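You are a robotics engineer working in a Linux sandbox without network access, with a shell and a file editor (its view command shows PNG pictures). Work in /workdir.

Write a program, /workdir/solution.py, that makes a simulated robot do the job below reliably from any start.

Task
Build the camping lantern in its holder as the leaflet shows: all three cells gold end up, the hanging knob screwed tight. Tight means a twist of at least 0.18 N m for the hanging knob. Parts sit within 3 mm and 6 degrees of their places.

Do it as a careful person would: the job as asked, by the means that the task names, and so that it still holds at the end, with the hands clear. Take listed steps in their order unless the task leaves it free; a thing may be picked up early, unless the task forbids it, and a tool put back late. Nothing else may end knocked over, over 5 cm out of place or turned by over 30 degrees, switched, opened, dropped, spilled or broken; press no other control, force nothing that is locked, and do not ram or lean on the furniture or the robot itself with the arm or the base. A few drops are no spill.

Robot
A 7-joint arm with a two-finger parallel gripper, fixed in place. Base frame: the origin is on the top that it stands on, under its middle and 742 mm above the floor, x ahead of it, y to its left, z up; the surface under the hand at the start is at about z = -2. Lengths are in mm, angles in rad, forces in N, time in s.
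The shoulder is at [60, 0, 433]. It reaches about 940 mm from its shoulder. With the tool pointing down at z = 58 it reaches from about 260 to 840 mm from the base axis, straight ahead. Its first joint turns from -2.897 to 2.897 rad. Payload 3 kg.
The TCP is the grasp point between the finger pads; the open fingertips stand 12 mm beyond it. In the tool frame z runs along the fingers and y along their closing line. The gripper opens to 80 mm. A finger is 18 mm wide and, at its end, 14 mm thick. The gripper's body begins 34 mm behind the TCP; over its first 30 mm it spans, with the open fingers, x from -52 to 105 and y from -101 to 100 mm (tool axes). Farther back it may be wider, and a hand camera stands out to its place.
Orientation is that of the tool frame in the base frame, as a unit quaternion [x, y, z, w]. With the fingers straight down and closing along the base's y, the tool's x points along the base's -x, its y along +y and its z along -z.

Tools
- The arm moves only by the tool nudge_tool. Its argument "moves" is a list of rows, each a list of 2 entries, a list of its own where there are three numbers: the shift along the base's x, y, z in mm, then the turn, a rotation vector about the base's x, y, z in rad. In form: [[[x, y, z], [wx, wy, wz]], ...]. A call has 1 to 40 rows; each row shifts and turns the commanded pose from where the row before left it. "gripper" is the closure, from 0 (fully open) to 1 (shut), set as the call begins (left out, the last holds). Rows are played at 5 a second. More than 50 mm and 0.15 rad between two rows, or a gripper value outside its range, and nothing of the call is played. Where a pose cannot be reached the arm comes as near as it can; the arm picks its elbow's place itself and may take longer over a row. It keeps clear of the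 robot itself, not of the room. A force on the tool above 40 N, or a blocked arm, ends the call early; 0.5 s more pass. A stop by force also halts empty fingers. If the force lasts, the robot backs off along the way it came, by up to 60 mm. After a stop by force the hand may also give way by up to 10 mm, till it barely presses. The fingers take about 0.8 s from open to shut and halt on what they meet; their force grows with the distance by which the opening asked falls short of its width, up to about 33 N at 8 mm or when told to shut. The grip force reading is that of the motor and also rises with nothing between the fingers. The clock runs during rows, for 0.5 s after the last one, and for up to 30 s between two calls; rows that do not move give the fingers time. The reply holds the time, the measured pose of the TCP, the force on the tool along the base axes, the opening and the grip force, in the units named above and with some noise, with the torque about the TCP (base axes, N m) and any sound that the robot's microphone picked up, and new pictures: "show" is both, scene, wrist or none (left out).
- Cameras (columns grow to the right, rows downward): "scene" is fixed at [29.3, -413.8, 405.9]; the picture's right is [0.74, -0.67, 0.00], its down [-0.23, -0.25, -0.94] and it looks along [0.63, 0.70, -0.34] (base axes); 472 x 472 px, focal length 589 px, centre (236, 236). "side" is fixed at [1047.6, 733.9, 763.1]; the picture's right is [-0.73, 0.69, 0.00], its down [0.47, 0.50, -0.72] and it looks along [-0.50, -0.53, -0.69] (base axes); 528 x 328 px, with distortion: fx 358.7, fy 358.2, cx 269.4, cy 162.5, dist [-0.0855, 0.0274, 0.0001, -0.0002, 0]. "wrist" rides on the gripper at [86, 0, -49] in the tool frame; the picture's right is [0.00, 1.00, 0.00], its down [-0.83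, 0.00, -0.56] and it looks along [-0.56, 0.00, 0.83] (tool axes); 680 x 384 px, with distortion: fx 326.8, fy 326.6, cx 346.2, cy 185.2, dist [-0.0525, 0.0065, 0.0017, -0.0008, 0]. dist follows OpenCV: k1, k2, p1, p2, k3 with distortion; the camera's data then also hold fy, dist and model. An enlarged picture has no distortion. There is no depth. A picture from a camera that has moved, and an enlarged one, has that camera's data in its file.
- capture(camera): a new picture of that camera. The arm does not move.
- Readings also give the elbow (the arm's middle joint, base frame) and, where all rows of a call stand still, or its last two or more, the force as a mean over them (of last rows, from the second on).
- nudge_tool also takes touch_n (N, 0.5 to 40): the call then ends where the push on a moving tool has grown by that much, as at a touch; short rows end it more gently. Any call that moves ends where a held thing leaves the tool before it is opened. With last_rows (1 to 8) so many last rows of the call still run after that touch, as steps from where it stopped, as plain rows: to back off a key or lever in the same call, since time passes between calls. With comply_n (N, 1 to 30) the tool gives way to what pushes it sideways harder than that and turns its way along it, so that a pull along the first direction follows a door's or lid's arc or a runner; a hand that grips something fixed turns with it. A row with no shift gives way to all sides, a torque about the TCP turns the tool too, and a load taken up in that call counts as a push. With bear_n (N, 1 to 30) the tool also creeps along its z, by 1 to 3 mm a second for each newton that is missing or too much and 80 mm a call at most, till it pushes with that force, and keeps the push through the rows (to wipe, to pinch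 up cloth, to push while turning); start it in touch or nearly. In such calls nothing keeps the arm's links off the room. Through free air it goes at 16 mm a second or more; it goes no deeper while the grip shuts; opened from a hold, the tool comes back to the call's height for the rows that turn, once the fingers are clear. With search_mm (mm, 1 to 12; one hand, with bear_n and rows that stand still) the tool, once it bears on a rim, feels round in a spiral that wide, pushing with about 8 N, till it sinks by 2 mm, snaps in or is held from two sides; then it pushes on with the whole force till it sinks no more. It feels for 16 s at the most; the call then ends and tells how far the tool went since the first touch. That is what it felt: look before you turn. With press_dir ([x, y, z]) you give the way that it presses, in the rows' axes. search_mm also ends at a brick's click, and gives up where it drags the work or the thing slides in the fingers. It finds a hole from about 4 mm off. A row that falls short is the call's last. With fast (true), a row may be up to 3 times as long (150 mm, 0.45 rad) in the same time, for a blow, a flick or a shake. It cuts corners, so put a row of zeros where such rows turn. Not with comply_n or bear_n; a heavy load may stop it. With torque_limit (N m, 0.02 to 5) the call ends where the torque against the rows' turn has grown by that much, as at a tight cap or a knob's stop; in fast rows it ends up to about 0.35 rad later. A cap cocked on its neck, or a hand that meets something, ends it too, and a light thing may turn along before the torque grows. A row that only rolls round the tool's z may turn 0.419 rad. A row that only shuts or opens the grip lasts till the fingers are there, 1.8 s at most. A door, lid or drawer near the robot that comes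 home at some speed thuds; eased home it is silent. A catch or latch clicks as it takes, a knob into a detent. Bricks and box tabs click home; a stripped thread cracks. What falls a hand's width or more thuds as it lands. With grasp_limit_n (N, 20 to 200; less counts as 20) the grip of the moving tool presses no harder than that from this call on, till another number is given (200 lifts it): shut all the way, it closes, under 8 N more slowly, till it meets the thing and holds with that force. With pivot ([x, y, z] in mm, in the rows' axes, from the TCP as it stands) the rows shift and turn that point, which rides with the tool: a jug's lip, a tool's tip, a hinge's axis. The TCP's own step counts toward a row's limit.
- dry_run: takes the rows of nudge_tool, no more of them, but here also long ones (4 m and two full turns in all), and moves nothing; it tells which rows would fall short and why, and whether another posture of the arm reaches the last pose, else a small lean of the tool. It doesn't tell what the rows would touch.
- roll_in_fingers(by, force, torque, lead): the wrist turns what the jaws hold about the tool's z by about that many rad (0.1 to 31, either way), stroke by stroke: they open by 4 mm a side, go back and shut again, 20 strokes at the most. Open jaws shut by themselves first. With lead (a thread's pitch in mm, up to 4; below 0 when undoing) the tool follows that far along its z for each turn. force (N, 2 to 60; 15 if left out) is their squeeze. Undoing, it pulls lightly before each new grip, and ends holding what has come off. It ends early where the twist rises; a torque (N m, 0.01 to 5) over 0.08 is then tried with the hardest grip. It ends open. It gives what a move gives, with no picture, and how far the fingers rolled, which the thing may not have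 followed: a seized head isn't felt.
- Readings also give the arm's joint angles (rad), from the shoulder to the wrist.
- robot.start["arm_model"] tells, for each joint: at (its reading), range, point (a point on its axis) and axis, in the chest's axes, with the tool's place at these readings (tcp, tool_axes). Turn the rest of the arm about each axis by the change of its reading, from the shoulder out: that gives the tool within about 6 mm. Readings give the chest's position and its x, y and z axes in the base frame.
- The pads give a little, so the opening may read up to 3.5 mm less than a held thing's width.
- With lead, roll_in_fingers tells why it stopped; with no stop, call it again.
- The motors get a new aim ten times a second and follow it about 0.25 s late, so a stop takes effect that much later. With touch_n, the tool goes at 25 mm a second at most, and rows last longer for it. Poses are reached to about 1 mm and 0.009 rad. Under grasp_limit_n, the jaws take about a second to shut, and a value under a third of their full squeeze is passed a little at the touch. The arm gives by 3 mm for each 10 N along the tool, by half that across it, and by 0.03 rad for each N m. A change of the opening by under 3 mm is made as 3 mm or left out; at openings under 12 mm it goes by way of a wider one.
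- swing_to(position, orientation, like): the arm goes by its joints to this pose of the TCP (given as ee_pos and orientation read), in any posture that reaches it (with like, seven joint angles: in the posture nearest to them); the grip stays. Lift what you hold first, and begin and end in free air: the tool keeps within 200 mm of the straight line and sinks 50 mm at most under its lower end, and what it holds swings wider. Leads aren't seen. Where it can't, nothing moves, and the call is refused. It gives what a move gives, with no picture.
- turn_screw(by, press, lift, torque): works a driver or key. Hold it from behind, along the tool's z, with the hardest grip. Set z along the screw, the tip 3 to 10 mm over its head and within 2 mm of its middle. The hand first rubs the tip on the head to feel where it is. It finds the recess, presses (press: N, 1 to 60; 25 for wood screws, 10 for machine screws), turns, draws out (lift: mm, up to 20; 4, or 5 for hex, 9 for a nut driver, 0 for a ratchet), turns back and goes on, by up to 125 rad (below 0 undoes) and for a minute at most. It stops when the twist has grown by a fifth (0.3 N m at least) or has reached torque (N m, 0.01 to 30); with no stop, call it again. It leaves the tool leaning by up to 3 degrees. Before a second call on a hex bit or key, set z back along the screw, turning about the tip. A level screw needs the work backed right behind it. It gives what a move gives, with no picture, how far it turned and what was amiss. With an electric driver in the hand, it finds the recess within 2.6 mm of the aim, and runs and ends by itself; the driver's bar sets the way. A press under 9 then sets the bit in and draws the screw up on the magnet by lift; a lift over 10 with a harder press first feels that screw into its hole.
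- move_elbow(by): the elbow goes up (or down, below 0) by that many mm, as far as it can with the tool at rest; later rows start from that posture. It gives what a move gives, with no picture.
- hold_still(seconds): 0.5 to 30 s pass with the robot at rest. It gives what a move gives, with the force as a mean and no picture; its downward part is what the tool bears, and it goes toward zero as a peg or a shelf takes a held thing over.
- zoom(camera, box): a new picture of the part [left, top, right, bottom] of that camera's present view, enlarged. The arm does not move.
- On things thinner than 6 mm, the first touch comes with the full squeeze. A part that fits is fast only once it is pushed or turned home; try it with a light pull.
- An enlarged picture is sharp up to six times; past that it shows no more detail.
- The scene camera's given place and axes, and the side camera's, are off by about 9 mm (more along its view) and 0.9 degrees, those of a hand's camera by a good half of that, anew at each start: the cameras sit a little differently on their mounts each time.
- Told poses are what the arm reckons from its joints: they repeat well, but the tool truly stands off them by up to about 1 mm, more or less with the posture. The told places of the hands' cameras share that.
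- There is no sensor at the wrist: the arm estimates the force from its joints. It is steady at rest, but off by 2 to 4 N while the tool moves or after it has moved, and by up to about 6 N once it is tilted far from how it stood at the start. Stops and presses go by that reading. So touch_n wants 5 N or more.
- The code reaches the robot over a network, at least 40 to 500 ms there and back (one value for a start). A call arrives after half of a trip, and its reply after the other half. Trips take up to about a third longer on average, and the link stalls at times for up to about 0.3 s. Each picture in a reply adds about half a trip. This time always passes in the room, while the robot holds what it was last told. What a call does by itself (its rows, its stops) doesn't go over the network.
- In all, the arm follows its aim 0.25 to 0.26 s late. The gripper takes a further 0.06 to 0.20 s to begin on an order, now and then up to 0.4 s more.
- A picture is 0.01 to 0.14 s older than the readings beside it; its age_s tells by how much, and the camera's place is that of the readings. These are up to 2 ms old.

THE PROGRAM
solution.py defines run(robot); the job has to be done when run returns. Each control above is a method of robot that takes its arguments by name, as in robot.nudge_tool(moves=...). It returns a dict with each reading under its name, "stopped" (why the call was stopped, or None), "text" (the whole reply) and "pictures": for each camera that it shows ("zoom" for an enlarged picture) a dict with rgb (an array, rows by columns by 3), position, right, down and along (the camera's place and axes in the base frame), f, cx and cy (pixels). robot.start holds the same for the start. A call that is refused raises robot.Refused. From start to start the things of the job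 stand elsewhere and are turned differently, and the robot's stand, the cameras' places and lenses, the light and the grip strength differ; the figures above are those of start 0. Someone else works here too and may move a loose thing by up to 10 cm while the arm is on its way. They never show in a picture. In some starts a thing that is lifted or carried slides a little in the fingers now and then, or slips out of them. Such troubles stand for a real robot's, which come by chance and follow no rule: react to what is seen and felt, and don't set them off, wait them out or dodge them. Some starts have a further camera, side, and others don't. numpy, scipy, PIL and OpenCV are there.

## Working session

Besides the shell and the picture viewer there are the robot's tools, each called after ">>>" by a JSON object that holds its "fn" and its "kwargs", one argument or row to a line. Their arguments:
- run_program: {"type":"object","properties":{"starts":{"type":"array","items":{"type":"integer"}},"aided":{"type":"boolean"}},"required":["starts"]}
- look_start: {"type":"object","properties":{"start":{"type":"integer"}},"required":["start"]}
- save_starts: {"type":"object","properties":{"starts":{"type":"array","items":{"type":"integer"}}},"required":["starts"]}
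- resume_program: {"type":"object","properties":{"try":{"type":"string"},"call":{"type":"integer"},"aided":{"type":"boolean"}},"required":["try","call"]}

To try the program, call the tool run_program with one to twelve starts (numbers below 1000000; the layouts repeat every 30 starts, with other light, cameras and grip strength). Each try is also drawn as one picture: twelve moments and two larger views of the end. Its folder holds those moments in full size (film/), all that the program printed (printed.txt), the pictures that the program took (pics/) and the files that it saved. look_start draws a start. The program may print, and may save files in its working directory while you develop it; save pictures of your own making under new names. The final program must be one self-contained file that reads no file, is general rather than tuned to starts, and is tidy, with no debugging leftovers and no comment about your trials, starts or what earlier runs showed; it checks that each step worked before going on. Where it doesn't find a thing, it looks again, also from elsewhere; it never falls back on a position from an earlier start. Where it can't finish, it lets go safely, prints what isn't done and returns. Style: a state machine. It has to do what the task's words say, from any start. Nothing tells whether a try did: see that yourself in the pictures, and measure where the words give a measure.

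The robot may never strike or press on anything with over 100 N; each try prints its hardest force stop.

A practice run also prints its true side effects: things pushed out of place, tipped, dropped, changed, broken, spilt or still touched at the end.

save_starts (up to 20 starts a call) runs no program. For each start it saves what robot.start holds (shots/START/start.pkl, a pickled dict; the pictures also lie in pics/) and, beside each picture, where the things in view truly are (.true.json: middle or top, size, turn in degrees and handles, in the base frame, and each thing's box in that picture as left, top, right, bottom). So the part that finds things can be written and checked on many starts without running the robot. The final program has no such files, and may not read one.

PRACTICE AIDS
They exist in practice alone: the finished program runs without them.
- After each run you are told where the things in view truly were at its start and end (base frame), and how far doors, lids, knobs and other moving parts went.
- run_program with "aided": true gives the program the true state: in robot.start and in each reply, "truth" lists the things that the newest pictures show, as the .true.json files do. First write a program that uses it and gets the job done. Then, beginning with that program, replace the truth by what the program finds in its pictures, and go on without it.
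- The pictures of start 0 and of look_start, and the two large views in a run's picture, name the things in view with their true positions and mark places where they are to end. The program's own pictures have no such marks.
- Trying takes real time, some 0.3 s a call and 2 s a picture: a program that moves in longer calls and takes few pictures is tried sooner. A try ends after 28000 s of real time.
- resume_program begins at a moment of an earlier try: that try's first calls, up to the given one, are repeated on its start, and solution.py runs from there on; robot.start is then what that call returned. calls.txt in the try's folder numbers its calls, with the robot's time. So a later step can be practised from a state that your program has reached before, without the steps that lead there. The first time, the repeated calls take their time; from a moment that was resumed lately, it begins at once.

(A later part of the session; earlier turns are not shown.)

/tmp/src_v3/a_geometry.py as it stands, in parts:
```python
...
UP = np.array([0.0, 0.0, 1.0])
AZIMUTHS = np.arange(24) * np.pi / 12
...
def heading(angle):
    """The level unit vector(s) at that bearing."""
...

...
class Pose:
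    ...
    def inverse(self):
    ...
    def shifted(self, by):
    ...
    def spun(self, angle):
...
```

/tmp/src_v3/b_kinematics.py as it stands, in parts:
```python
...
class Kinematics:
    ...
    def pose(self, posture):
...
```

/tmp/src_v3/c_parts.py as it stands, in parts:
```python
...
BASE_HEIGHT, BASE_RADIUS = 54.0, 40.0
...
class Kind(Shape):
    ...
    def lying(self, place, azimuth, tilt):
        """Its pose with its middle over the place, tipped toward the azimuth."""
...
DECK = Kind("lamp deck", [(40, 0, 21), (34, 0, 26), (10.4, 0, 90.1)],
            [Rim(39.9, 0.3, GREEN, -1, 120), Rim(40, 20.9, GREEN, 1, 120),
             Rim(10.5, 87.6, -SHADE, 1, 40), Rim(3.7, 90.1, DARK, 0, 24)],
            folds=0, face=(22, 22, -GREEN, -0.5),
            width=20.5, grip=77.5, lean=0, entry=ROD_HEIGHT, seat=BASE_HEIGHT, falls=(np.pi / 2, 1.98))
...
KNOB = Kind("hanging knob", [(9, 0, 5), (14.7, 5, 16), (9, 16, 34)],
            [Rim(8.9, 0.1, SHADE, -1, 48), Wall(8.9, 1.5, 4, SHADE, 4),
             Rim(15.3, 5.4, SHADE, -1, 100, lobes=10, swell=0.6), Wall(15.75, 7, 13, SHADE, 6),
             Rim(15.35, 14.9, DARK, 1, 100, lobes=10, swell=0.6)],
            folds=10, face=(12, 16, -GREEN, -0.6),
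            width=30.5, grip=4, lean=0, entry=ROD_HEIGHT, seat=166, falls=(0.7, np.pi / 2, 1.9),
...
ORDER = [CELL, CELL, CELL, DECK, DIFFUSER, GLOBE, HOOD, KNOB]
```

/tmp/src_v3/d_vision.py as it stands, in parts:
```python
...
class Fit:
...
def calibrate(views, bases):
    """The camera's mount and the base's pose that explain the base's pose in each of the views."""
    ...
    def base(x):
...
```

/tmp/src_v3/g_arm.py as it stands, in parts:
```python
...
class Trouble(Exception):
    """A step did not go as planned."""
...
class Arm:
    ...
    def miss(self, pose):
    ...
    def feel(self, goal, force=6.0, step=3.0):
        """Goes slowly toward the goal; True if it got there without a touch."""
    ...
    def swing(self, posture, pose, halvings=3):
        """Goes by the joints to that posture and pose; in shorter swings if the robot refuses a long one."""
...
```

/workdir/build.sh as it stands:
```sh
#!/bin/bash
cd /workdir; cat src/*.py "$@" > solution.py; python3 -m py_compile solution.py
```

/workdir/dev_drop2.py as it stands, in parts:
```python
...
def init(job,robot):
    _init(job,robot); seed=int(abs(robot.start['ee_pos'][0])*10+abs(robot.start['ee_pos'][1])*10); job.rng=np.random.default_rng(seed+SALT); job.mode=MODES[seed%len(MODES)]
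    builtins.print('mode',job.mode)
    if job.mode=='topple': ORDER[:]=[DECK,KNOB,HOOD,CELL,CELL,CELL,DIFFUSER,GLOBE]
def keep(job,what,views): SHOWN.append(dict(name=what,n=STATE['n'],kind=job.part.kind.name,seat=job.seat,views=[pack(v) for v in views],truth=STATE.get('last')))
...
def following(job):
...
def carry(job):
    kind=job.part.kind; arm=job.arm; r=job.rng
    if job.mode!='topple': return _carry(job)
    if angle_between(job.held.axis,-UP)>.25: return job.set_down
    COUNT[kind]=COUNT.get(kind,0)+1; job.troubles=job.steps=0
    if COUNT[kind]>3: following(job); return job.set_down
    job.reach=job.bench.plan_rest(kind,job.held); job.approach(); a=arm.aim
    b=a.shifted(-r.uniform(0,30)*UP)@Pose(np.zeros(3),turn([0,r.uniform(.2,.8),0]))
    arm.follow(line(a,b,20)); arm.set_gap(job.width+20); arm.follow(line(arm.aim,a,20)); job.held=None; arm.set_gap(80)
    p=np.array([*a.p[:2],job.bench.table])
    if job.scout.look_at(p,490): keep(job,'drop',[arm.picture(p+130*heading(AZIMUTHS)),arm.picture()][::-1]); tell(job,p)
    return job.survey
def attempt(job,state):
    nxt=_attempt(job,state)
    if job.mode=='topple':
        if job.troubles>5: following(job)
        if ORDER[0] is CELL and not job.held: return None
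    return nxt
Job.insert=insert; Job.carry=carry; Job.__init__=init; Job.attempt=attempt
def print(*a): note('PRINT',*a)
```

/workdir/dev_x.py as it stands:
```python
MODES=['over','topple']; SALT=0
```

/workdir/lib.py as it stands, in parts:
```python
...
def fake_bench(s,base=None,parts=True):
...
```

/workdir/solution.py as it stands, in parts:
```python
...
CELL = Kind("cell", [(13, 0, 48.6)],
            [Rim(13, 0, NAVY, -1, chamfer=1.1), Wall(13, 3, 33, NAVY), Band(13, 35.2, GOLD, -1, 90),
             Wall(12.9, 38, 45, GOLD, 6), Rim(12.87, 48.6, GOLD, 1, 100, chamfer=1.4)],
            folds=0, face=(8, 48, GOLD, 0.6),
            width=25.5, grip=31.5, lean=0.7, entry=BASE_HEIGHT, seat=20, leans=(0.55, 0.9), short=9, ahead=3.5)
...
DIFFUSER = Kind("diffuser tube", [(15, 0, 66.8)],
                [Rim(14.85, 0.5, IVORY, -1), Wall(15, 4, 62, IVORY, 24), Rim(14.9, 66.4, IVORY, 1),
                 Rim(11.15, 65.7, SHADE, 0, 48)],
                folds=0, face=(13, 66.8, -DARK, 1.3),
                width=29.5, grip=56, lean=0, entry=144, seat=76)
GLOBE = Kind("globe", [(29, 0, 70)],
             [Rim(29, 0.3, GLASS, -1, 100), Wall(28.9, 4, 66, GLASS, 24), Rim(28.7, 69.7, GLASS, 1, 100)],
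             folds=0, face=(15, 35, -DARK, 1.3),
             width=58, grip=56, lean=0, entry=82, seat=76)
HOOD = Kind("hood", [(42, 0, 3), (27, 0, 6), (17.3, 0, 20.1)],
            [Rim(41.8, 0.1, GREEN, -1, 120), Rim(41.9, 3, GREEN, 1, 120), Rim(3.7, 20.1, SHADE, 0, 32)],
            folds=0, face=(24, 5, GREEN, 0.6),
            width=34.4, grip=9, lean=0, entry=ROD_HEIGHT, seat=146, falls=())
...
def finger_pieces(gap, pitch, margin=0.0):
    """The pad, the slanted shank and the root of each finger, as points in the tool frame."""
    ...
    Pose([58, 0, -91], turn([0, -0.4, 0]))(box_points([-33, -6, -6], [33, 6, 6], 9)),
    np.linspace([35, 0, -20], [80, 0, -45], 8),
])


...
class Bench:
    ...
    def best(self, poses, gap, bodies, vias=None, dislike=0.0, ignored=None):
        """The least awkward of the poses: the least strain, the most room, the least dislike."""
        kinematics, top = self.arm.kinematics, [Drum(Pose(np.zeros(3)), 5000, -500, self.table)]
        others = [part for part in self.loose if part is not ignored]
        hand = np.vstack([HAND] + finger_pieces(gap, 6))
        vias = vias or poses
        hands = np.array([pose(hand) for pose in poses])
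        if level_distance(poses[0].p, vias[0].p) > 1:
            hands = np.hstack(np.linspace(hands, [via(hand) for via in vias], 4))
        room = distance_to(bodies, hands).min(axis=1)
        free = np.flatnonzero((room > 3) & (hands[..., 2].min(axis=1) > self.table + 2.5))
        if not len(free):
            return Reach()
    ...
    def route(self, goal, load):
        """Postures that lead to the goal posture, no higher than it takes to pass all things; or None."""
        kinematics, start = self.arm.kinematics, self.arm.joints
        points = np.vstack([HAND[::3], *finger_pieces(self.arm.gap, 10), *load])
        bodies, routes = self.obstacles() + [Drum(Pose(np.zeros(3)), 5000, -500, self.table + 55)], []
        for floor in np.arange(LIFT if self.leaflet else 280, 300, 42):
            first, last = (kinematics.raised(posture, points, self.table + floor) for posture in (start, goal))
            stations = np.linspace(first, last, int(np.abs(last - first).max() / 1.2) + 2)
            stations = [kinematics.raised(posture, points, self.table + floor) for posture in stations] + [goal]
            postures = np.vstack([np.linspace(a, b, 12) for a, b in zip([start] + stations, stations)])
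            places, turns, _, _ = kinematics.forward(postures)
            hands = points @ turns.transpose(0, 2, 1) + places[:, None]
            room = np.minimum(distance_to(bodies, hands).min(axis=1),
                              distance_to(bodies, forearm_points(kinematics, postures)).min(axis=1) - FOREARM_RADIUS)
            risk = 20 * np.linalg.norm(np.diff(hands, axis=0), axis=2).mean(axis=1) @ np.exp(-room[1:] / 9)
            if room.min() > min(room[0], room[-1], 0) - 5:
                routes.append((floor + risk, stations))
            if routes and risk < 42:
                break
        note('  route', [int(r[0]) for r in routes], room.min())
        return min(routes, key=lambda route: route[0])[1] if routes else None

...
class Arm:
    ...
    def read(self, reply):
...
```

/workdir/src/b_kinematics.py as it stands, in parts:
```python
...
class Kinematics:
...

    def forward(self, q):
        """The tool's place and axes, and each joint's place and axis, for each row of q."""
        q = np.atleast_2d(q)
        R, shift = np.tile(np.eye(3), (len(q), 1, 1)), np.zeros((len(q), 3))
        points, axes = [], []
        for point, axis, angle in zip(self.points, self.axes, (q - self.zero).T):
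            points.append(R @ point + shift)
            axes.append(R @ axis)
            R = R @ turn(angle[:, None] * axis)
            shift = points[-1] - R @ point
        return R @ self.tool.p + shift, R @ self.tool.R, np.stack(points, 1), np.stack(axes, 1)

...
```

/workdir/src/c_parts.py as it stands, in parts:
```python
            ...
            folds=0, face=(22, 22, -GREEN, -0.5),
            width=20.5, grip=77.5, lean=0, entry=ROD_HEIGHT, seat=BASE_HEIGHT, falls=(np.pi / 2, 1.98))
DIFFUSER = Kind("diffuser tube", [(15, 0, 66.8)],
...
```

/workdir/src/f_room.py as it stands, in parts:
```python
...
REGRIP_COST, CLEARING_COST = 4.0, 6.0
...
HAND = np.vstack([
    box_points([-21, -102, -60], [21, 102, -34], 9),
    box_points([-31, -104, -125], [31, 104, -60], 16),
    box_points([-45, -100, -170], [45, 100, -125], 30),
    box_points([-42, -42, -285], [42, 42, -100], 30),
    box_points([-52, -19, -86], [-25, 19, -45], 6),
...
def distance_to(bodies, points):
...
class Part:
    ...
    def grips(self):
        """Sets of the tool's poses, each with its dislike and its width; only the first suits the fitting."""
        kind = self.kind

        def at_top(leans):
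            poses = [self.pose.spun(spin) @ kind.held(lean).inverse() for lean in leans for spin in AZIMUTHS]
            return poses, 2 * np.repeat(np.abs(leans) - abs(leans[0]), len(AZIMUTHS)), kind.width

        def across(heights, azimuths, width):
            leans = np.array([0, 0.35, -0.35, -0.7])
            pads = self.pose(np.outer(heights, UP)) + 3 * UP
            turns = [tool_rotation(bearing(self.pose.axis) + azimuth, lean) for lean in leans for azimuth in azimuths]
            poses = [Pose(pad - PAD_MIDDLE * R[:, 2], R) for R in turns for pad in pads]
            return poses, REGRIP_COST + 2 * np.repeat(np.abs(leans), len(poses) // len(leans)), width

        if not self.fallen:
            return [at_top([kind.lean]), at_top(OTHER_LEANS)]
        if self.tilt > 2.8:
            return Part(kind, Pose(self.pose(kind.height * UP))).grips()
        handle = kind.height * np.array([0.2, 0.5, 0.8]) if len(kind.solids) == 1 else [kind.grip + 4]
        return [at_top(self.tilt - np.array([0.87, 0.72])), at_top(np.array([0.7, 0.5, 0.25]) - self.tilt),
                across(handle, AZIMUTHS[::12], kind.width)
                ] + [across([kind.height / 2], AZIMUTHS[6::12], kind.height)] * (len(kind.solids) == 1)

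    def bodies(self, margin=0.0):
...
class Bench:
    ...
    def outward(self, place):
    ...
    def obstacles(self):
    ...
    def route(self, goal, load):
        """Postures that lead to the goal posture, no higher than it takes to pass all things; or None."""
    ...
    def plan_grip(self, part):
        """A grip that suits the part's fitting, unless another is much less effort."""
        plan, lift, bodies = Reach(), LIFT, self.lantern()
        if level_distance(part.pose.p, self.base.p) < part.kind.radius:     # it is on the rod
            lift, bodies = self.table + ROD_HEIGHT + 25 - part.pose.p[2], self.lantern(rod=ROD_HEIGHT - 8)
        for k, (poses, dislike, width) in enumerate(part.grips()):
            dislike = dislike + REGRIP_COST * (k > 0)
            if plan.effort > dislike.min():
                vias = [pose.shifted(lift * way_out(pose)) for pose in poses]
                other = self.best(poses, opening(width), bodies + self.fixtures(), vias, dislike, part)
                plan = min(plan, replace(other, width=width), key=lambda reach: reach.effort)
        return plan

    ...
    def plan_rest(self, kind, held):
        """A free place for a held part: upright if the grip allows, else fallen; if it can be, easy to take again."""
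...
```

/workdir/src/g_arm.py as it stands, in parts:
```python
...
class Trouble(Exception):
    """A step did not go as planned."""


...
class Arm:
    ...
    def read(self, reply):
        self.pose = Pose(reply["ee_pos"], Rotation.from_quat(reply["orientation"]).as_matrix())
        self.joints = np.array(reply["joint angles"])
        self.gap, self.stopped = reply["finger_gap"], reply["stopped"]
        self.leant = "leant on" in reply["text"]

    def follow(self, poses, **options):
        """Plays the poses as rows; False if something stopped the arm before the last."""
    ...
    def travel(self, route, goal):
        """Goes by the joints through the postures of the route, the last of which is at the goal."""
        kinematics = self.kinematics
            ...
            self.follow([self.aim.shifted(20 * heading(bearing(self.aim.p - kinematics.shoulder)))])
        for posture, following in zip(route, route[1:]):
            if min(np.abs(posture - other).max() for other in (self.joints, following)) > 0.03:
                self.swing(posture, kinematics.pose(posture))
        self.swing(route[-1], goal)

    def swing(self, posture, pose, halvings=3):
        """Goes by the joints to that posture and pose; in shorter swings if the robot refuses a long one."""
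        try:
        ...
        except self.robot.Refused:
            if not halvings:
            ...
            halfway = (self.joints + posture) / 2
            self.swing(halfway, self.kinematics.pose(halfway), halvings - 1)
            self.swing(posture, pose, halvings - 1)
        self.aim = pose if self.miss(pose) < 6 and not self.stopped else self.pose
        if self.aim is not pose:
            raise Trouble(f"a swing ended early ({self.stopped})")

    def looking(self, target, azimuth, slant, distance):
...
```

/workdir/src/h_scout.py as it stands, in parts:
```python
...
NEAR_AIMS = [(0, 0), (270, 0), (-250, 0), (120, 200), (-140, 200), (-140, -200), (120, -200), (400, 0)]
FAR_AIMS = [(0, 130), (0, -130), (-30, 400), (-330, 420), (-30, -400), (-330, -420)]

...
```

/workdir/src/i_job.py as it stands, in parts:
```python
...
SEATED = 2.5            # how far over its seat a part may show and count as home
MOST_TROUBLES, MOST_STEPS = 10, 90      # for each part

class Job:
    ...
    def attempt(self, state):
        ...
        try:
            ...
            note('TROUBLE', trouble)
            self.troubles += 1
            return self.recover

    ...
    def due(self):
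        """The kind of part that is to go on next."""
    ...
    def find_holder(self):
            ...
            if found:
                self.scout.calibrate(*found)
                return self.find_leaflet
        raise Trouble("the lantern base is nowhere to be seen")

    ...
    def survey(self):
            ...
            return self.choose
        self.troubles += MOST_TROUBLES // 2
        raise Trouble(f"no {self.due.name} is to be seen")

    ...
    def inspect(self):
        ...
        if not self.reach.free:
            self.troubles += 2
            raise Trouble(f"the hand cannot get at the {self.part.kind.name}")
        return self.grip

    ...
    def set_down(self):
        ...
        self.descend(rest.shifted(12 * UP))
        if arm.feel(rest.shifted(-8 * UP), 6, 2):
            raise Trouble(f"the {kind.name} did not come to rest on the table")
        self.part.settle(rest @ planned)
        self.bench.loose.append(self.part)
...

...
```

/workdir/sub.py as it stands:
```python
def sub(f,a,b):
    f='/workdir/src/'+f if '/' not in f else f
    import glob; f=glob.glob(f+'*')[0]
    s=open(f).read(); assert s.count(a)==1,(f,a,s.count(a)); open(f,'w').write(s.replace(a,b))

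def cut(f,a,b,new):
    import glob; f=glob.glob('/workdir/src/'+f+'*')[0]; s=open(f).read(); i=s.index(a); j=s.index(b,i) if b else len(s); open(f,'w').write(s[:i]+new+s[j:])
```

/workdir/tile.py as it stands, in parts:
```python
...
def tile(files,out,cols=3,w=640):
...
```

View /tmp/o.jpg

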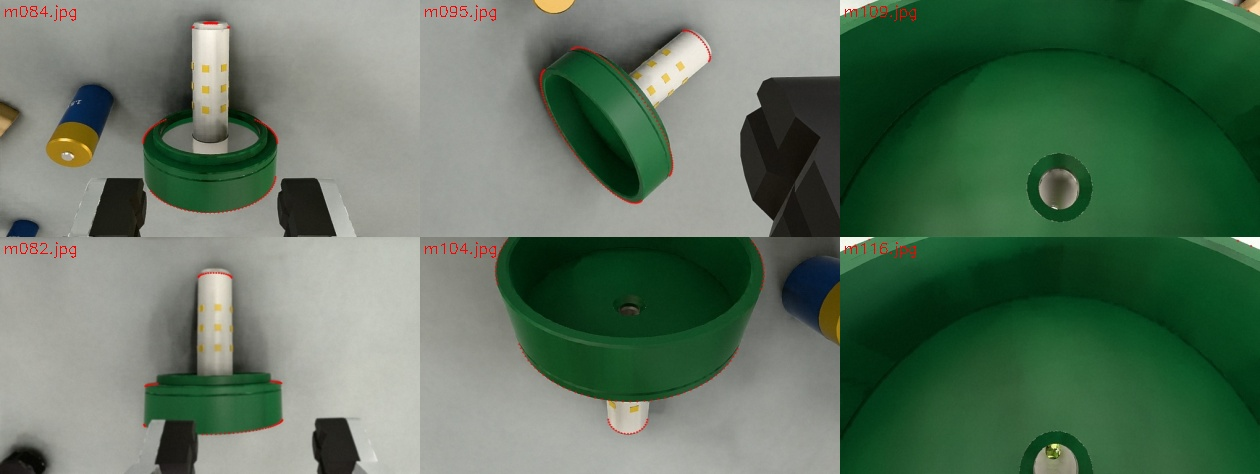

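```bash
cd /workdir; cat > e1.py <<'E'
from sub import *
sub('f_','''        def at_top(leans):
            poses = [self.pose.spun(spin) @ kind.held(lean).inverse() for lean in leans for spin in AZIMUTHS]
''','''        top = self.pose @ Pose(-20 * UP * (self.fallen and kind is DECK))     # a fallen deck's tip is on the table

        def at_top(leans):
            poses = [top.spun(spin) @ kind.held(lean).inverse() for lean in leans for spin in AZIMUTHS]
''')
sub('f_','''        kind = self.kind

        top = ''','''        kind = self.kind
        top = ''')
sub('f_','''            dislike = dislike + REGRIP_COST * (k > 0)
''','''            room = distance_to(part.bodies(), np.array([pose(HAND) for pose in poses])).min(axis=1)
            dislike = dislike + REGRIP_COST * (k > 0) + np.where(room > 3, 0, np.inf)
''')
sub('i_','''        if arm.feel(rest.shifted(-8 * UP), 6, 2):
            raise Trouble(f"the {kind.name} did not come to rest on the table")
''','''        arm.feel(rest.shifted(-8 * UP), 6, 2)
''')
sub('c_','''seat=BASE_HEIGHT, falls=(np.pi / 2, 1.98))''','''seat=BASE_HEIGHT, falls=(np.pi / 2, 1.98),
            leans=(-0.8, 0.8))''')
E
python3 e1.py; cat > t2.py <<'E'
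from lib import *
r=np.random.default_rng(1)
for s in (1,18,27,13):
  B=fake_bench(s,base=Pose(*pickle.load(open(f'runs/022_start{s}/data.pkl','rb'))['base']))
  for kind in (DECK,KNOB):
    B.loose=[p for p in B.loose if ORDER.index(p.kind)>ORDER.index(kind)]; o=f'{s} {kind.name[-4:]}'
    for tilt in kind.falls*2:
        while True:
            p=Part(kind,kind.lying(B.base.p+r.uniform(130,280)*heading(r.uniform(0,6.3)),r.uniform(0,6.3),tilt))
            if distance_to(B.obstacles(),p.middle)>kind.radius+10: break
        g=B.plan_grip(p); o+=' | t%.1f c%.1f'%(tilt,g.effort)
        if g.cost<99:
            held=g.pose.inverse()@p.pose; q=B.plan_rest(kind,held); o+=' ->%.1f'%Part(kind,q.pose@held).tilt if q.free else ' none'
    print(o,flush=True)
E
time python3 t2.py
```

```text
1 deck | t1.6 c6.8 ->0.0 | t2.0 c0.5 ->0.0 | t1.6 c2.4 ->0.0 | t2.0 c6.6 ->0.0
1 knob | t0.7 c4.3 ->0.0 | t1.6 c6.4 ->0.7 | t1.9 c4.8 ->0.7 | t0.7 c2.5 ->0.0 | t1.6 c6.7 ->0.7 | t1.9 c13.9 ->1.6
18 deck | t1.6 c4.7 ->0.0 | t2.0 c7.2 ->0.0 | t1.6 c1.2 ->0.0 | t2.0 c0.7 ->0.0
18 knob | t0.7 c0.6 ->0.0 | t1.6 c5.6 ->0.7 | t1.9 c5.5 ->0.7 | t0.7 c2.0 ->0.0 | t1.6 cinf | t1.9 c5.3 ->0.7
27 deck | t1.6 c1.5 ->0.0 | t2.0 cinf | t1.6 c6.5 ->0.0 | t2.0 cinf
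27 knob | t0.7 c-0.0 ->0.0 | t1.6 c5.1 ->0.7 | t1.9 c5.6 ->0.7 | t0.7 c3.5 ->0.0 | t1.6 cinf | t1.9 c9.0 ->1.6
13 deck | t1.6 c0.8 ->0.0 | t2.0 cinf | t1.6 c2.0 ->0.0 | t2.0 c0.4 ->0.0
13 knob | t0.7 c1.5 ->0.0 | t1.6 c9.1 ->1.6 | t1.9 c4.8 ->0.7 | t0.7 c0.0 ->0.0 | t1.6 c5.3 ->0.7 | t1.9 c5.4 ->0.7
real	1m54.713s
user	1m26.785s
sys	0m2.841s
```

```bash
cd /workdir; cat > e1.py <<'E'
from sub import *
sub('f_','''    np.linspace([35, 0, -20], [80, 0, -45], 8),
])
''','''])
SIGHT = np.linspace([35, 0, -20], [80, 0, -45], 8)      # between the fingers and the camera
''')
sub('f_','np.vstack([HAND] + finger_pieces(gap, 6))','np.vstack([HAND, SIGHT, *finger_pieces(gap, 6)])')
sub('f_','np.vstack([HAND[::3], *finger','np.vstack([HAND[::3], SIGHT, *finger')
E
python3 e1.py; sed -i 's/for kind in (DECK,KNOB)/for kind in (DECK,)/; s/kind.falls\*2/[1.98]*6/' t2.py; python3 t2.py
python3 - <<'E'
s=open('/workdir/dev_drop2.py').read()
s=s.replace("ORDER[:]=[DECK,KNOB,HOOD,CELL,CELL,CELL,DIFFUSER,GLOBE]","ORDER[:]=[DECK,KNOB,CELL,CELL,CELL,DIFFUSER,GLOBE,HOOD]")
s=s.replace("""        if job.troubles>5: following(job)
        if ORDER[0] is CELL and not job.held: return None
""","""        if job.troubles>5 and ORDER[0] is not CELL: following(job)
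        if ORDER[0] is CELL and nxt not in (job.recover,job.set_down): return None
""").replace("r.uniform(.2,.8)","r.uniform(.3,.7)").replace("COUNT[kind]>3","COUNT[kind]>2")
open('/workdir/dev_drop2.py','w').write(s)
E
echo "MODES=['topple']; SALT=0" > dev_x.py; ./build.sh dev.py dev_drop2.py dev_x.py; grep -n "dev cap" solution.py
```

```text
1 deck | t2.0 c7.9 ->0.0 | t2.0 c0.5 ->0.0 | t2.0 c6.6 ->0.0 | t2.0 c9.3 ->1.6 | t2.0 c4.7 ->0.0 | t2.0 c9.6 ->1.6
18 deck | t2.0 c3.4 ->0.0 | t2.0 c11.2 ->1.6 | t2.0 c7.2 ->0.0 | t2.0 c1.9 ->0.0 | t2.0 c0.7 ->0.0 | t2.0 c0.9 ->0.0
27 deck | t2.0 c13.4 ->1.6 | t2.0 c0.9 ->1.6 | t2.0 c3.6 ->0.0 | t2.0 cinf | t2.0 c8.5 ->1.6 | t2.0 cinf
13 deck | t2.0 c9.4 ->1.6 | t2.0 cinf | t2.0 c4.7 ->1.6 | t2.0 c0.3 ->0.0 | t2.0 c3.2 ->1.6 | t2.0 c15.8 ->1.6
1671:            if STATE['n']>800: raise RuntimeError('dev cap')
```

>>> {"fn": "run_program", "kwargs": {
  "starts": [1,4,8,18,27,7],
  "aided": true
}}

```text
start 1: the program ran to its end; ended at 1291 s after 611 calls; force stops 0; side effects: none; picture: runs/026_start1/film.png
truly, at the start (base frame, mm): large cell middle [632.0, 253.0, 21.0], turned -58.0 degrees; large cell middle [622.0, 53.0, 21.0], turned -33.0 degrees; large cell middle [675.0, 43.0, 21.0], turned -165.0 degrees; lamp deck middle [820.0, 171.0, 41.0], turned 81.0 degrees; diffuser tube middle [552.0, 48.0, 30.0], turned -33.0 degrees; lantern globe middle [495.0, 266.0, 31.0], turned -128.0 degrees; lantern hood middle [230.0, 268.0, 6.0], turned -18.0 degrees; hanging knob middle [382.0, 235.0, 13.0], turned -47.0 degrees; lantern base middle [529.0, 135.0, 90.0], turned 179.0 degrees; lantern leaflet middle [467.0, -156.0, 129.0], turned 169.0 degrees
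truly, at the end (base frame, mm): large cell middle [423.0, 307.0, 9.0], turned -150.0 degrees; large cell middle [622.0, 53.0, 21.0], turned -33.0 degrees; large cell middle [675.0, 43.0, 21.0], turned -165.0 degrees; lamp deck middle [584.0, 239.0, 47.0], turned -153.0 degrees; diffuser tube middle [552.0, 48.0, 30.0], turned -33.0 degrees; lantern globe middle [722.0, 187.0, 31.0], turned -143.0 degrees; lantern hood middle [230.0, 268.0, 6.0], turned -18.0 degrees; hanging knob middle [230.0, 109.0, 11.0], turned 124.0 degrees
mode topple

start 4: the program ran to its end; ended at 1370 s after 510 calls; force stops 0; side effects: none; picture: runs/026_start4/film.png
truly, at the start (base frame, mm): large cell middle [452.0, 15.0, 21.0], turned -114.0 degrees; large cell middle [358.0, 24.0, 21.0], turned -145.0 degrees; large cell middle [333.0, 216.0, 21.0], turned -24.0 degrees; lamp deck middle [228.0, 178.0, 41.0], turned 71.0 degrees; diffuser tube middle [340.0, 330.0, 29.0], turned 123.0 degrees; lantern globe middle [652.0, 195.0, 31.0], turned -125.0 degrees; lantern hood middle [849.0, 217.0, 6.0], turned 91.0 degrees; hanging knob middle [584.0, 57.0, 13.0], turned -128.0 degrees; lantern base middle [506.0, 192.0, 89.0], turned -2.0 degrees
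truly, at the end (base frame, mm): large cell middle [452.0, 15.0, 21.0], turned -114.0 degrees; large cell middle [358.0, 24.0, 21.0], turned -145.0 degrees; large cell middle [333.0, 216.0, 21.0], turned -24.0 degrees; lamp deck middle [679.0, 92.0, 41.0], turned -118.0 degrees; diffuser tube middle [340.0, 330.0, 29.0], turned 123.0 degrees; lantern globe middle [651.0, 199.0, 31.0], turned -123.0 degrees; lantern hood middle [849.0, 217.0, 6.0], turned 91.0 degrees; hanging knob middle [559.0, -16.0, 11.0], turned 69.0 degrees; lantern base middle [506.0, 192.0, 89.0], turned -2.0 degrees
mode topple

start 8: the program ran to its end; ended at 1244 s after 514 calls; force stops 0; side effects: none; picture: runs/026_start8/film.png
truly, at the start (base frame, mm): large cell middle [251.0, 625.0, 19.0], turned 18.0 degrees; large cell middle [512.0, 550.0, 19.0], turned 131.0 degrees; large cell middle [470.0, 403.0, 19.0], turned -174.0 degrees; lamp deck middle [305.0, 742.0, 39.0], turned 150.0 degrees; diffuser tube middle [195.0, 611.0, 28.0], turned -144.0 degrees; lantern globe middle [354.0, 318.0, 29.0], turned -154.0 degrees; lantern hood middle [209.0, 372.0, 4.0], turned -66.0 degrees; hanging knob middle [173.0, 538.0, 11.0], turned -70.0 degrees; lantern base middle [328.0, 463.0, 88.0], turned -142.0 degrees
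truly, at the end (base frame, mm): large cell middle [134.0, 515.0, 19.0], turned 123.0 degrees; large cell middle [512.0, 550.0, 19.0], turned 131.0 degrees; large cell middle [470.0, 403.0, 19.0], turned -174.0 degrees; lamp deck middle [651.0, 720.0, 21.0], turned 100.0 degrees; diffuser tube middle [195.0, 611.0, 28.0], turned -144.0 degrees; lantern globe middle [354.0, 318.0, 29.0], turned -154.0 degrees; lantern hood middle [209.0, 372.0, 4.0], turned -66.0 degrees; hanging knob middle [469.0, 713.0, 7.0], turned -90.0 degrees; lantern base middle [328.0, 463.0, 88.0], turned -142.0 degrees
mode topple

start 18: the program ran to its end; ended at 379 s after 220 calls; force stops 0; side effects: none; picture: runs/026_start18/film.png
truly, at the start (base frame, mm): large cell middle [258.0, 658.0, 25.0], turned 111.0 degrees; large cell middle [367.0, 626.0, 25.0], turned -35.0 degrees; large cell middle [368.0, 478.0, 25.0], turned -128.0 degrees; lamp deck middle [435.0, 674.0, 45.0], turned -144.0 degrees; diffuser tube middle [169.0, 597.0, 33.0], turned -11.0 degrees; lantern globe middle [16.0, 588.0, 35.0], turned 24.0 degrees; lantern hood middle [51.0, 322.0, 10.0], turned -25.0 degrees; hanging knob middle [42.0, 471.0, 17.0], turned -149.0 degrees; lantern base middle [222.0, 513.0, 93.0], turned -139.0 degrees
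truly, at the end (base frame, mm): large cell middle [258.0, 658.0, 25.0], turned 111.0 degrees; large cell middle [367.0, 626.0, 25.0], turned -35.0 degrees; large cell middle [368.0, 478.0, 25.0], turned -128.0 degrees; lamp deck middle [451.0, 488.0, 26.0], turned -153.0 degrees; diffuser tube middle [169.0, 597.0, 33.0], turned -11.0 degrees; lantern globe middle [16.0, 588.0, 35.0], turned 24.0 degrees; lantern hood middle [51.0, 322.0, 10.0], turned -25.0 degrees; hanging knob middle [29.0, 461.0, 17.0], turned -11.0 degrees; lantern base middle [222.0, 513.0, 93.0], turned -139.0 degrees
mode topple

start 27: the program ran to its end; ended at 327 s after 166 calls; force stops 0; side effects: none; picture: runs/026_start27/film.png
truly, at the start (base frame, mm): large cell middle [677.0, 130.0, 22.0], turned -166.0 degrees; large cell middle [828.0, 141.0, 22.0], turned 122.0 degrees; large cell middle [734.0, 183.0, 22.0], turned -166.0 degrees; lamp deck middle [676.0, 301.0, 42.0], turned -12.0 degrees; diffuser tube middle [533.0, 413.0, 30.0], turned 77.0 degrees; lantern globe middle [428.0, 75.0, 32.0], turned 108.0 degrees; lantern hood middle [269.0, 67.0, 7.0], turned -158.0 degrees; hanging knob middle [362.0, 176.0, 14.0], turned -113.0 degrees; lantern leaflet middle [613.0, -152.0, 129.0], turned 180.0 degrees; lantern base middle [571.0, 191.0, 90.0], turned -178.0 degrees
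truly, at the end (base frame, mm): large cell middle [677.0, 130.0, 22.0], turned -166.0 degrees; large cell middle [828.0, 141.0, 22.0], turned 122.0 degrees; large cell middle [734.0, 183.0, 22.0], turned -166.0 degrees; lamp deck middle [473.0, 169.0, 23.0], turned 21.0 degrees; diffuser tube middle [533.0, 413.0, 30.0], turned 77.0 degrees; lantern globe middle [428.0, 75.0, 32.0], turned 108.0 degrees; lantern hood middle [269.0, 67.0, 7.0], turned -158.0 degrees; hanging knob middle [468.0, 285.0, 9.0], turned 58.0 degrees; lantern base middle [571.0, 191.0, 90.0], turned -178.0 degrees; lantern leaflet middle [613.0, -152.0, 129.0], turned 180.0 degrees
mode topple

start 7: the program ran to its end; ended at 963 s after 264 calls; force stops 8, the hardest at 148 N; side effects: hl deck on the floor; picture: runs/026_start7/film.png
truly, at the start (base frame, mm): large cell middle [291.0, 423.0, 21.0], turned 90.0 degrees; large cell middle [-11.0, 305.0, 21.0], turned -92.0 degrees; large cell middle [69.0, 435.0, 21.0], turned 107.0 degrees; lamp deck middle [-108.0, 414.0, 41.0], turned -82.0 degrees; diffuser tube middle [376.0, 629.0, 29.0], turned -158.0 degrees; lantern globe middle [281.0, 619.0, 31.0], turned -162.0 degrees; lantern hood middle [163.0, 667.0, 6.0], turned -170.0 degrees; hanging knob middle [376.0, 539.0, 13.0], turned -164.0 degrees; lantern base middle [198.0, 515.0, 89.0], turned 41.0 degrees
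truly, at the end (base frame, mm): large cell middle [291.0, 423.0, 21.0], turned 90.0 degrees; large cell middle [-11.0, 305.0, 21.0], turned -92.0 degrees; large cell middle [69.0, 435.0, 21.0], turned 107.0 degrees; lamp deck middle [-242.0, 735.0, -699.0], turned -38.0 degrees; diffuser tube middle [376.0, 629.0, 29.0], turned -158.0 degrees; lantern globe middle [281.0, 619.0, 31.0], turned -162.0 degrees; lantern hood middle [163.0, 667.0, 6.0], turned -170.0 degrees; hanging knob middle [444.0, 408.0, 11.0], turned -26.0 degrees
mode topple
```

```bash
cd /workdir; grep -E 'LEAFLET|^CAL' runs/026_start7/log.txt | cut -c1-150; grep -B3 -m2 -E 'stopped: the (arm|force)' runs/026_start7/log.txt | sed 's/  */ /g' | cut -c1-200; grep -E '#.*stopped: the (arm|force)' runs/026_start7/log.txt | sed 's/  */ /g' | cut -c1-60 | paste -sd'|'; grep -H LEAFLET runs/02[345]_*/log.txt | grep None; cat > story.sh <<'E'
#!/bin/bash
for f in "$@"; do echo == $f; grep -E 'DROPPED|TROUBLE|FOUND|GRIP|SETDOWN' $f/log.txt | awk '/^GRIP/{g=1} g' | sed 's/DROPPED/D/; s/TROUBLE //; s/\.0\b//g; s/FOUND \(.*\) \[.*\]/F \1/; s/GRIP \([a-z ]*\) \[[^]]*\] \[ *[^ ]* *\([^]]*\)\].*/G \1 \2/; s/SETDOWN.*/S/; s/lamp //; s/hanging //; s/ tube//; s/stopped in row//; s/the //g' | cut -c1-48 | uniq | paste -sd'|' | cut -c1-1300; done
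E
chmod +x story.sh; ./story.sh runs/026_start{1,4,8,18,27}
```

```text
CAL [ 1.4  -1.14  0.29] [0.02 1.41 6.02] [198.33 515.03  -4.5 ] 0.98
LEAFLET [-77.22 691.37  -4.5 ]
 route [159, 201, 243, 285, 327] 24.93
 #105 swing 0 t282 [527.2 368.5 352.4] F [-0.4 1.3 1.8] g 79.6 dq0.01 
 #106 swing 0 t285 [ 484.7 -319.2 326.7] F [-0.5 1.2 -2.2] g 79.6 dq0.02 
 #107 swing 0 t287 [ 49.1 -488. 319.5] F [ 3.8 1.8 -2.8] g 79.6 dq0.31 stops so far: 1, the hardest at 148 N | stopped: the force on the tool passed its limit at 148 N (the readings are from after the
--
STATE survey
 #108 nudge 2 {'gripper': 0.0} t289 [ 49. -487.9 319.5] F [ 3.4 1.5 -2.6] g 79.6 stops so far: 1, the hardest at 148 N
 route [110] 125.82
 #109 swing 0 t290 [ 55.6 -486.1 317.4] F [-2.1 0.8 -4.1] g 79.6 dq0.54 stops so far: 2, the hardest at 148 N | stopped: the force on the tool passed its limit at 63 N (the readings are from after the
 #107 swing 0 t287 [ 49.1 -488. 319.5] F [ 3.8 1.8 -2.8] g 7| #109 swing 0 t290 [ 55.6 -486.1 317.4] F [-2.1 0.8 -4.1] g | #111 swing 0 t294 [ 76.2 -479.8 322.9] F [-0.2 1. -3.4] g 7| #113 swing 0 t298 [ 70.2 -477.3 334.5] F [ 0.7 0.7 -2.8] g | #115 swing 0 t300 [ 73.6 -477.5 335.5] F [-0.1 0.6 -1.4] g | #117 swing 0 t304 [ 79.2 -446. 352.2] F [-0.1 0. -1.7] g 79| #119 swing 0 t307 [ 82.2 -450. 352.9] F [ 0.6 0.9 -1.4] g 7| #121 swing 0 t310 [ 85.4 -454.1 352.4] F [ 0.3 2.7 -0.6] g 
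== runs/026_start1
G deck 0.  |D deck 70 [[-144, 162, -19]]|F deck 1.98|F cell 1.57|G globe 0.  |S|G cell 0.  |S|G deck -0.72|S|F deck 1.98|G deck -0.72|S|F deck 1.98|G deck -0.72|S|F deck 1.98|G deck -0.72|S|F deck 1.98|G deck -0.72|S|F deck 1.98|G deck 0.5 |S|G deck 0.  |D deck 296 [[4, -90, 6]]|F deck 0|G deck 0.  |deck is no longer where it was|F deck 0|G deck 0.  |deck is no longer where it was|F deck 0|G deck 0.  |deck is no longer where it was|F deck 0|G deck 0.  |deck is no longer where it was|F deck 0|G deck 0.  |deck is no longer where it was|F deck 0|G deck 0.  |deck is no longer where it was|F deck 0|G knob 0.  |D knob 415 [[-88, 27, 0]]|F knob 0|G knob 0.  |D knob 444 [[-134, -70, -2]]|F knob 0.7|G knob 0.35|knob is no longer where it was|F knob 0.7|G knob 0.35|knob is no longer where it was|F knob 0.7|G knob 0.35|knob is no longer where it was|no knob is to be seen
== runs/026_start4
G deck 0.  |D deck 74 [[92, -187, -19]]|F deck 1.98|G deck 0.  |S|F deck 1.98|G deck -0.72|S|F deck 1.98|G deck 0.5 |S|G deck 0.  |D deck 179 [[-5, -34, -19]]|F deck 1.98|G deck 0.5 |S|G deck 0.  |S|G knob 0.  |D knob 246 [[0, -15, -2]]|F knob 1.9|G knob 0.5 |knob is no longer where it was|F knob 1.9|G knob 0.5 |knob is no longer where it was|F knob 1.9|G knob 0.5 |knob is no longer where it was|F knob 1.9|G knob 0.5 |knob is no longer where it was|F knob 1.9|G knob 0.5 |knob is no longer where it was|F knob 1.9|G knob 0.5 |knob is no longer where it was
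== runs/026_start8
G deck 0.  |D deck 62 [[55, 6, -0]]|F deck 0|G deck 0.  |way up ended early ( 5: held thing left tool; co|F deck 0|G deck 0.  |D deck 102 [[224, 84, -18]]|F deck 1.98|hand cannot get at deck|G knob 0.  |D knob 166 [[146, 69, -2]]|F knob 0.7|G cell 0.7 |S|G knob -0.72|knob is no longer where it was|F knob 0.7|G knob 0.25|S|F knob 0|G knob 0.  |D knob 325 [[142, 51, -4]]|F knob 0|G knob -0.45|knob is no longer where it was|F knob 0|G knob -0.45|knob is no longer where it was|F knob 0|G knob -0.45|knob is no longer where it was|F knob 0|G knob -0.45|knob is no longer where it was|F knob 1.57|G knob 0.35|knob is no longer where it was|F knob 0|G knob -0.45|knob is no longer where it was
== runs/026_start18
G deck 0.  |D deck 64 [[185, 140, -19]]|F deck 1.98|hand cannot get at deck|G knob 0.  |D knob 103 [[-46, -150, 0]]|F knob 0|G knob -0.45|S|G knob 0.  |D knob 147 [[18, -38, -3]]|F knob 1.9|G knob 0.25|S|G knob 0.53|knob is no longer where it was|F knob 0|G knob 0.  |S
== runs/026_start27
G deck 0.|deck is no longer where it was|F deck 0|G deck 0.  |D deck 83 [[44, -163, -19]]|F deck 1.98|hand cannot get at deck|G knob 0.  |D knob 124 [[38, -48, -5]]|F knob 0.7|hand cannot get at deck
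```

```bash
cd /workdir; cat > e1.py <<'E'
from sub import *
sub('b_','''    def forward(self, q):''','''    def confine(self, azimuth):
        """Keeps the arm on the side of its work, since the rest of the room is not known."""
        self.low[0], self.high[0] = np.clip(azimuth + np.array([-1.6, 1.6]), self.low[0], self.high[0])

    def forward(self, q):''')
sub('h_','(-30, 400), (-330, 420), (-30, -400), (-330, -420)]','(-30, 380), (-230, 330), (-30, -380), (-230, -330)]')
sub('i_','''                self.scout.calibrate(*found)
''','''                self.arm.kinematics.confine(self.bench.outward(found[0].p))
                self.scout.calibrate(*found)
''')
sub('g_','''        for posture, following in zip(route, route[1:]):
            if min(np.abs(posture - other).max() for other in (self.joints, following)) > 0.03:
                self.swing(posture, kinematics.pose(posture))
        self.swing(route[-1], goal)
''','''        stations = [(posture, kinematics.pose(posture)) for posture, following in zip(route, route[1:])
                    if min(np.abs(posture - other).max() for other in (self.joints, following)) > 0.03]
        for posture, pose in stations + [(route[-1], goal)]:
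            before = self.joints, self.pose
            if not self.swing(posture, pose):
                trouble = Trouble(f"a swing ended early ({self.stopped})")
                if self.struck:
                    self.swing(*before)
                    trouble.weight = 4
                raise trouble
''')
sub('g_','''        """Goes by the joints to that posture and pose; in shorter swings if the robot refuses a long one."""''','''        """Whether it gets to that posture and pose; it takes shorter swings if the robot refuses a long one."""''')
sub('g_','''            self.swing(halfway, self.kinematics.pose(halfway), halvings - 1)
            self.swing(posture, pose, halvings - 1)
        self.aim = pose if self.miss(pose) < 6 and not self.stopped else self.pose
        if self.aim is not pose:
            raise Trouble(f"a swing ended early ({self.stopped})")
''','''            return (self.swing(halfway, self.kinematics.pose(halfway), halvings - 1)
                    and self.swing(posture, pose, halvings - 1))
        self.aim = pose if self.miss(pose) < 6 and not self.stopped else self.pose
        return self.aim is pose
''')
sub('g_','''        self.leant = "leant on" in reply["text"]
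''','''        self.leant = "leant on" in reply["text"]
        self.struck = any(word in (self.stopped or "") for word in ("blocked", "passed its limit"))
''')
sub('g_','''    """A step did not go as planned."""
''','''    """A step did not go as planned. The weight tells how much that counts toward giving up."""

    def __init__(self, text, weight=1):
        super().__init__(text)
        self.weight = weight
''')
sub('i_','''            self.troubles += 1
            return self.recover''','''            self.troubles += getattr(trouble, "weight", 1)
            return self.recover''')
sub('i_','''        self.troubles += MOST_TROUBLES // 2
        raise Trouble(f"no {self.due.name} is to be seen")''','''        raise Trouble(f"no {self.due.name} is to be seen", weight=6)''')
sub('i_','''            self.troubles += 2
            raise Trouble(f"the hand cannot get at the {self.part.kind.name}")''','''            raise Trouble(f"the hand cannot get at the {self.part.kind.name}", weight=3)''')
sub('i_','MOST_TROUBLES, MOST_STEPS = 10, 90 ','MOST_TROUBLES, MOST_STEPS = 11, 90 ')
E
python3 e1.py; python3 - <<'E'
from tile import tile
fs=[]
for r,ks in (('1',(0,6,7)),('4',(0,2)),('8',(0,1,5))):
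    L=open(f'runs/026_start{r}/log.txt').read().split('\n')
    ns=[L[i-1] for i,l in enumerate(L) if l.startswith('PRINT') and 'no longer' in l]
    for k in ks: print(' '.join(ns[k].split())[-75:]); fs.append(f'runs/026_start{r}/m{int(ns[k].split()[1]):03d}.jpg')
tile(fs,'/tmp/o.jpg',4,330)
E
```

```text
.48 -4.4 ] d(fwd,left,up) [ 2.11 0.03 -0.1 ] tilt [0. 0.] m0.34 w0.00 s1.00
1.53] d(fwd,left,up) [-8.89 1.05 0.03] tilt [36.69 -4.03] m0.35 w0.21 s1.00
.22] d(fwd,left,up) [-8.21 -0.68 -0.28] tilt [36.84 2.28] m0.35 w0.21 s1.00
67] d(fwd,left,up) [ 2.32 1.14 -0.68] tilt [-54.22 -0.49] m0.51 w0.44 s1.00
66] d(fwd,left,up) [ 2.58 0.86 -0.7 ] tilt [-54.22 -0.26] m0.52 w0.44 s1.00
.48] d(fwd,left,up) [-1.36 -1.37 -0.24] tilt [36.71 3.82] m0.40 w0.15 s1.00
2.23 -4.59] d(fwd,left,up) [-2.39 1.63 1.46] tilt [0. 0.] m0.37 w0.26 s1.00
8.14] d(fwd,left,up) [ 1.66 -1.36 -0.51] tilt [56.9 6.72] m0.45 w0.41 s1.00
```

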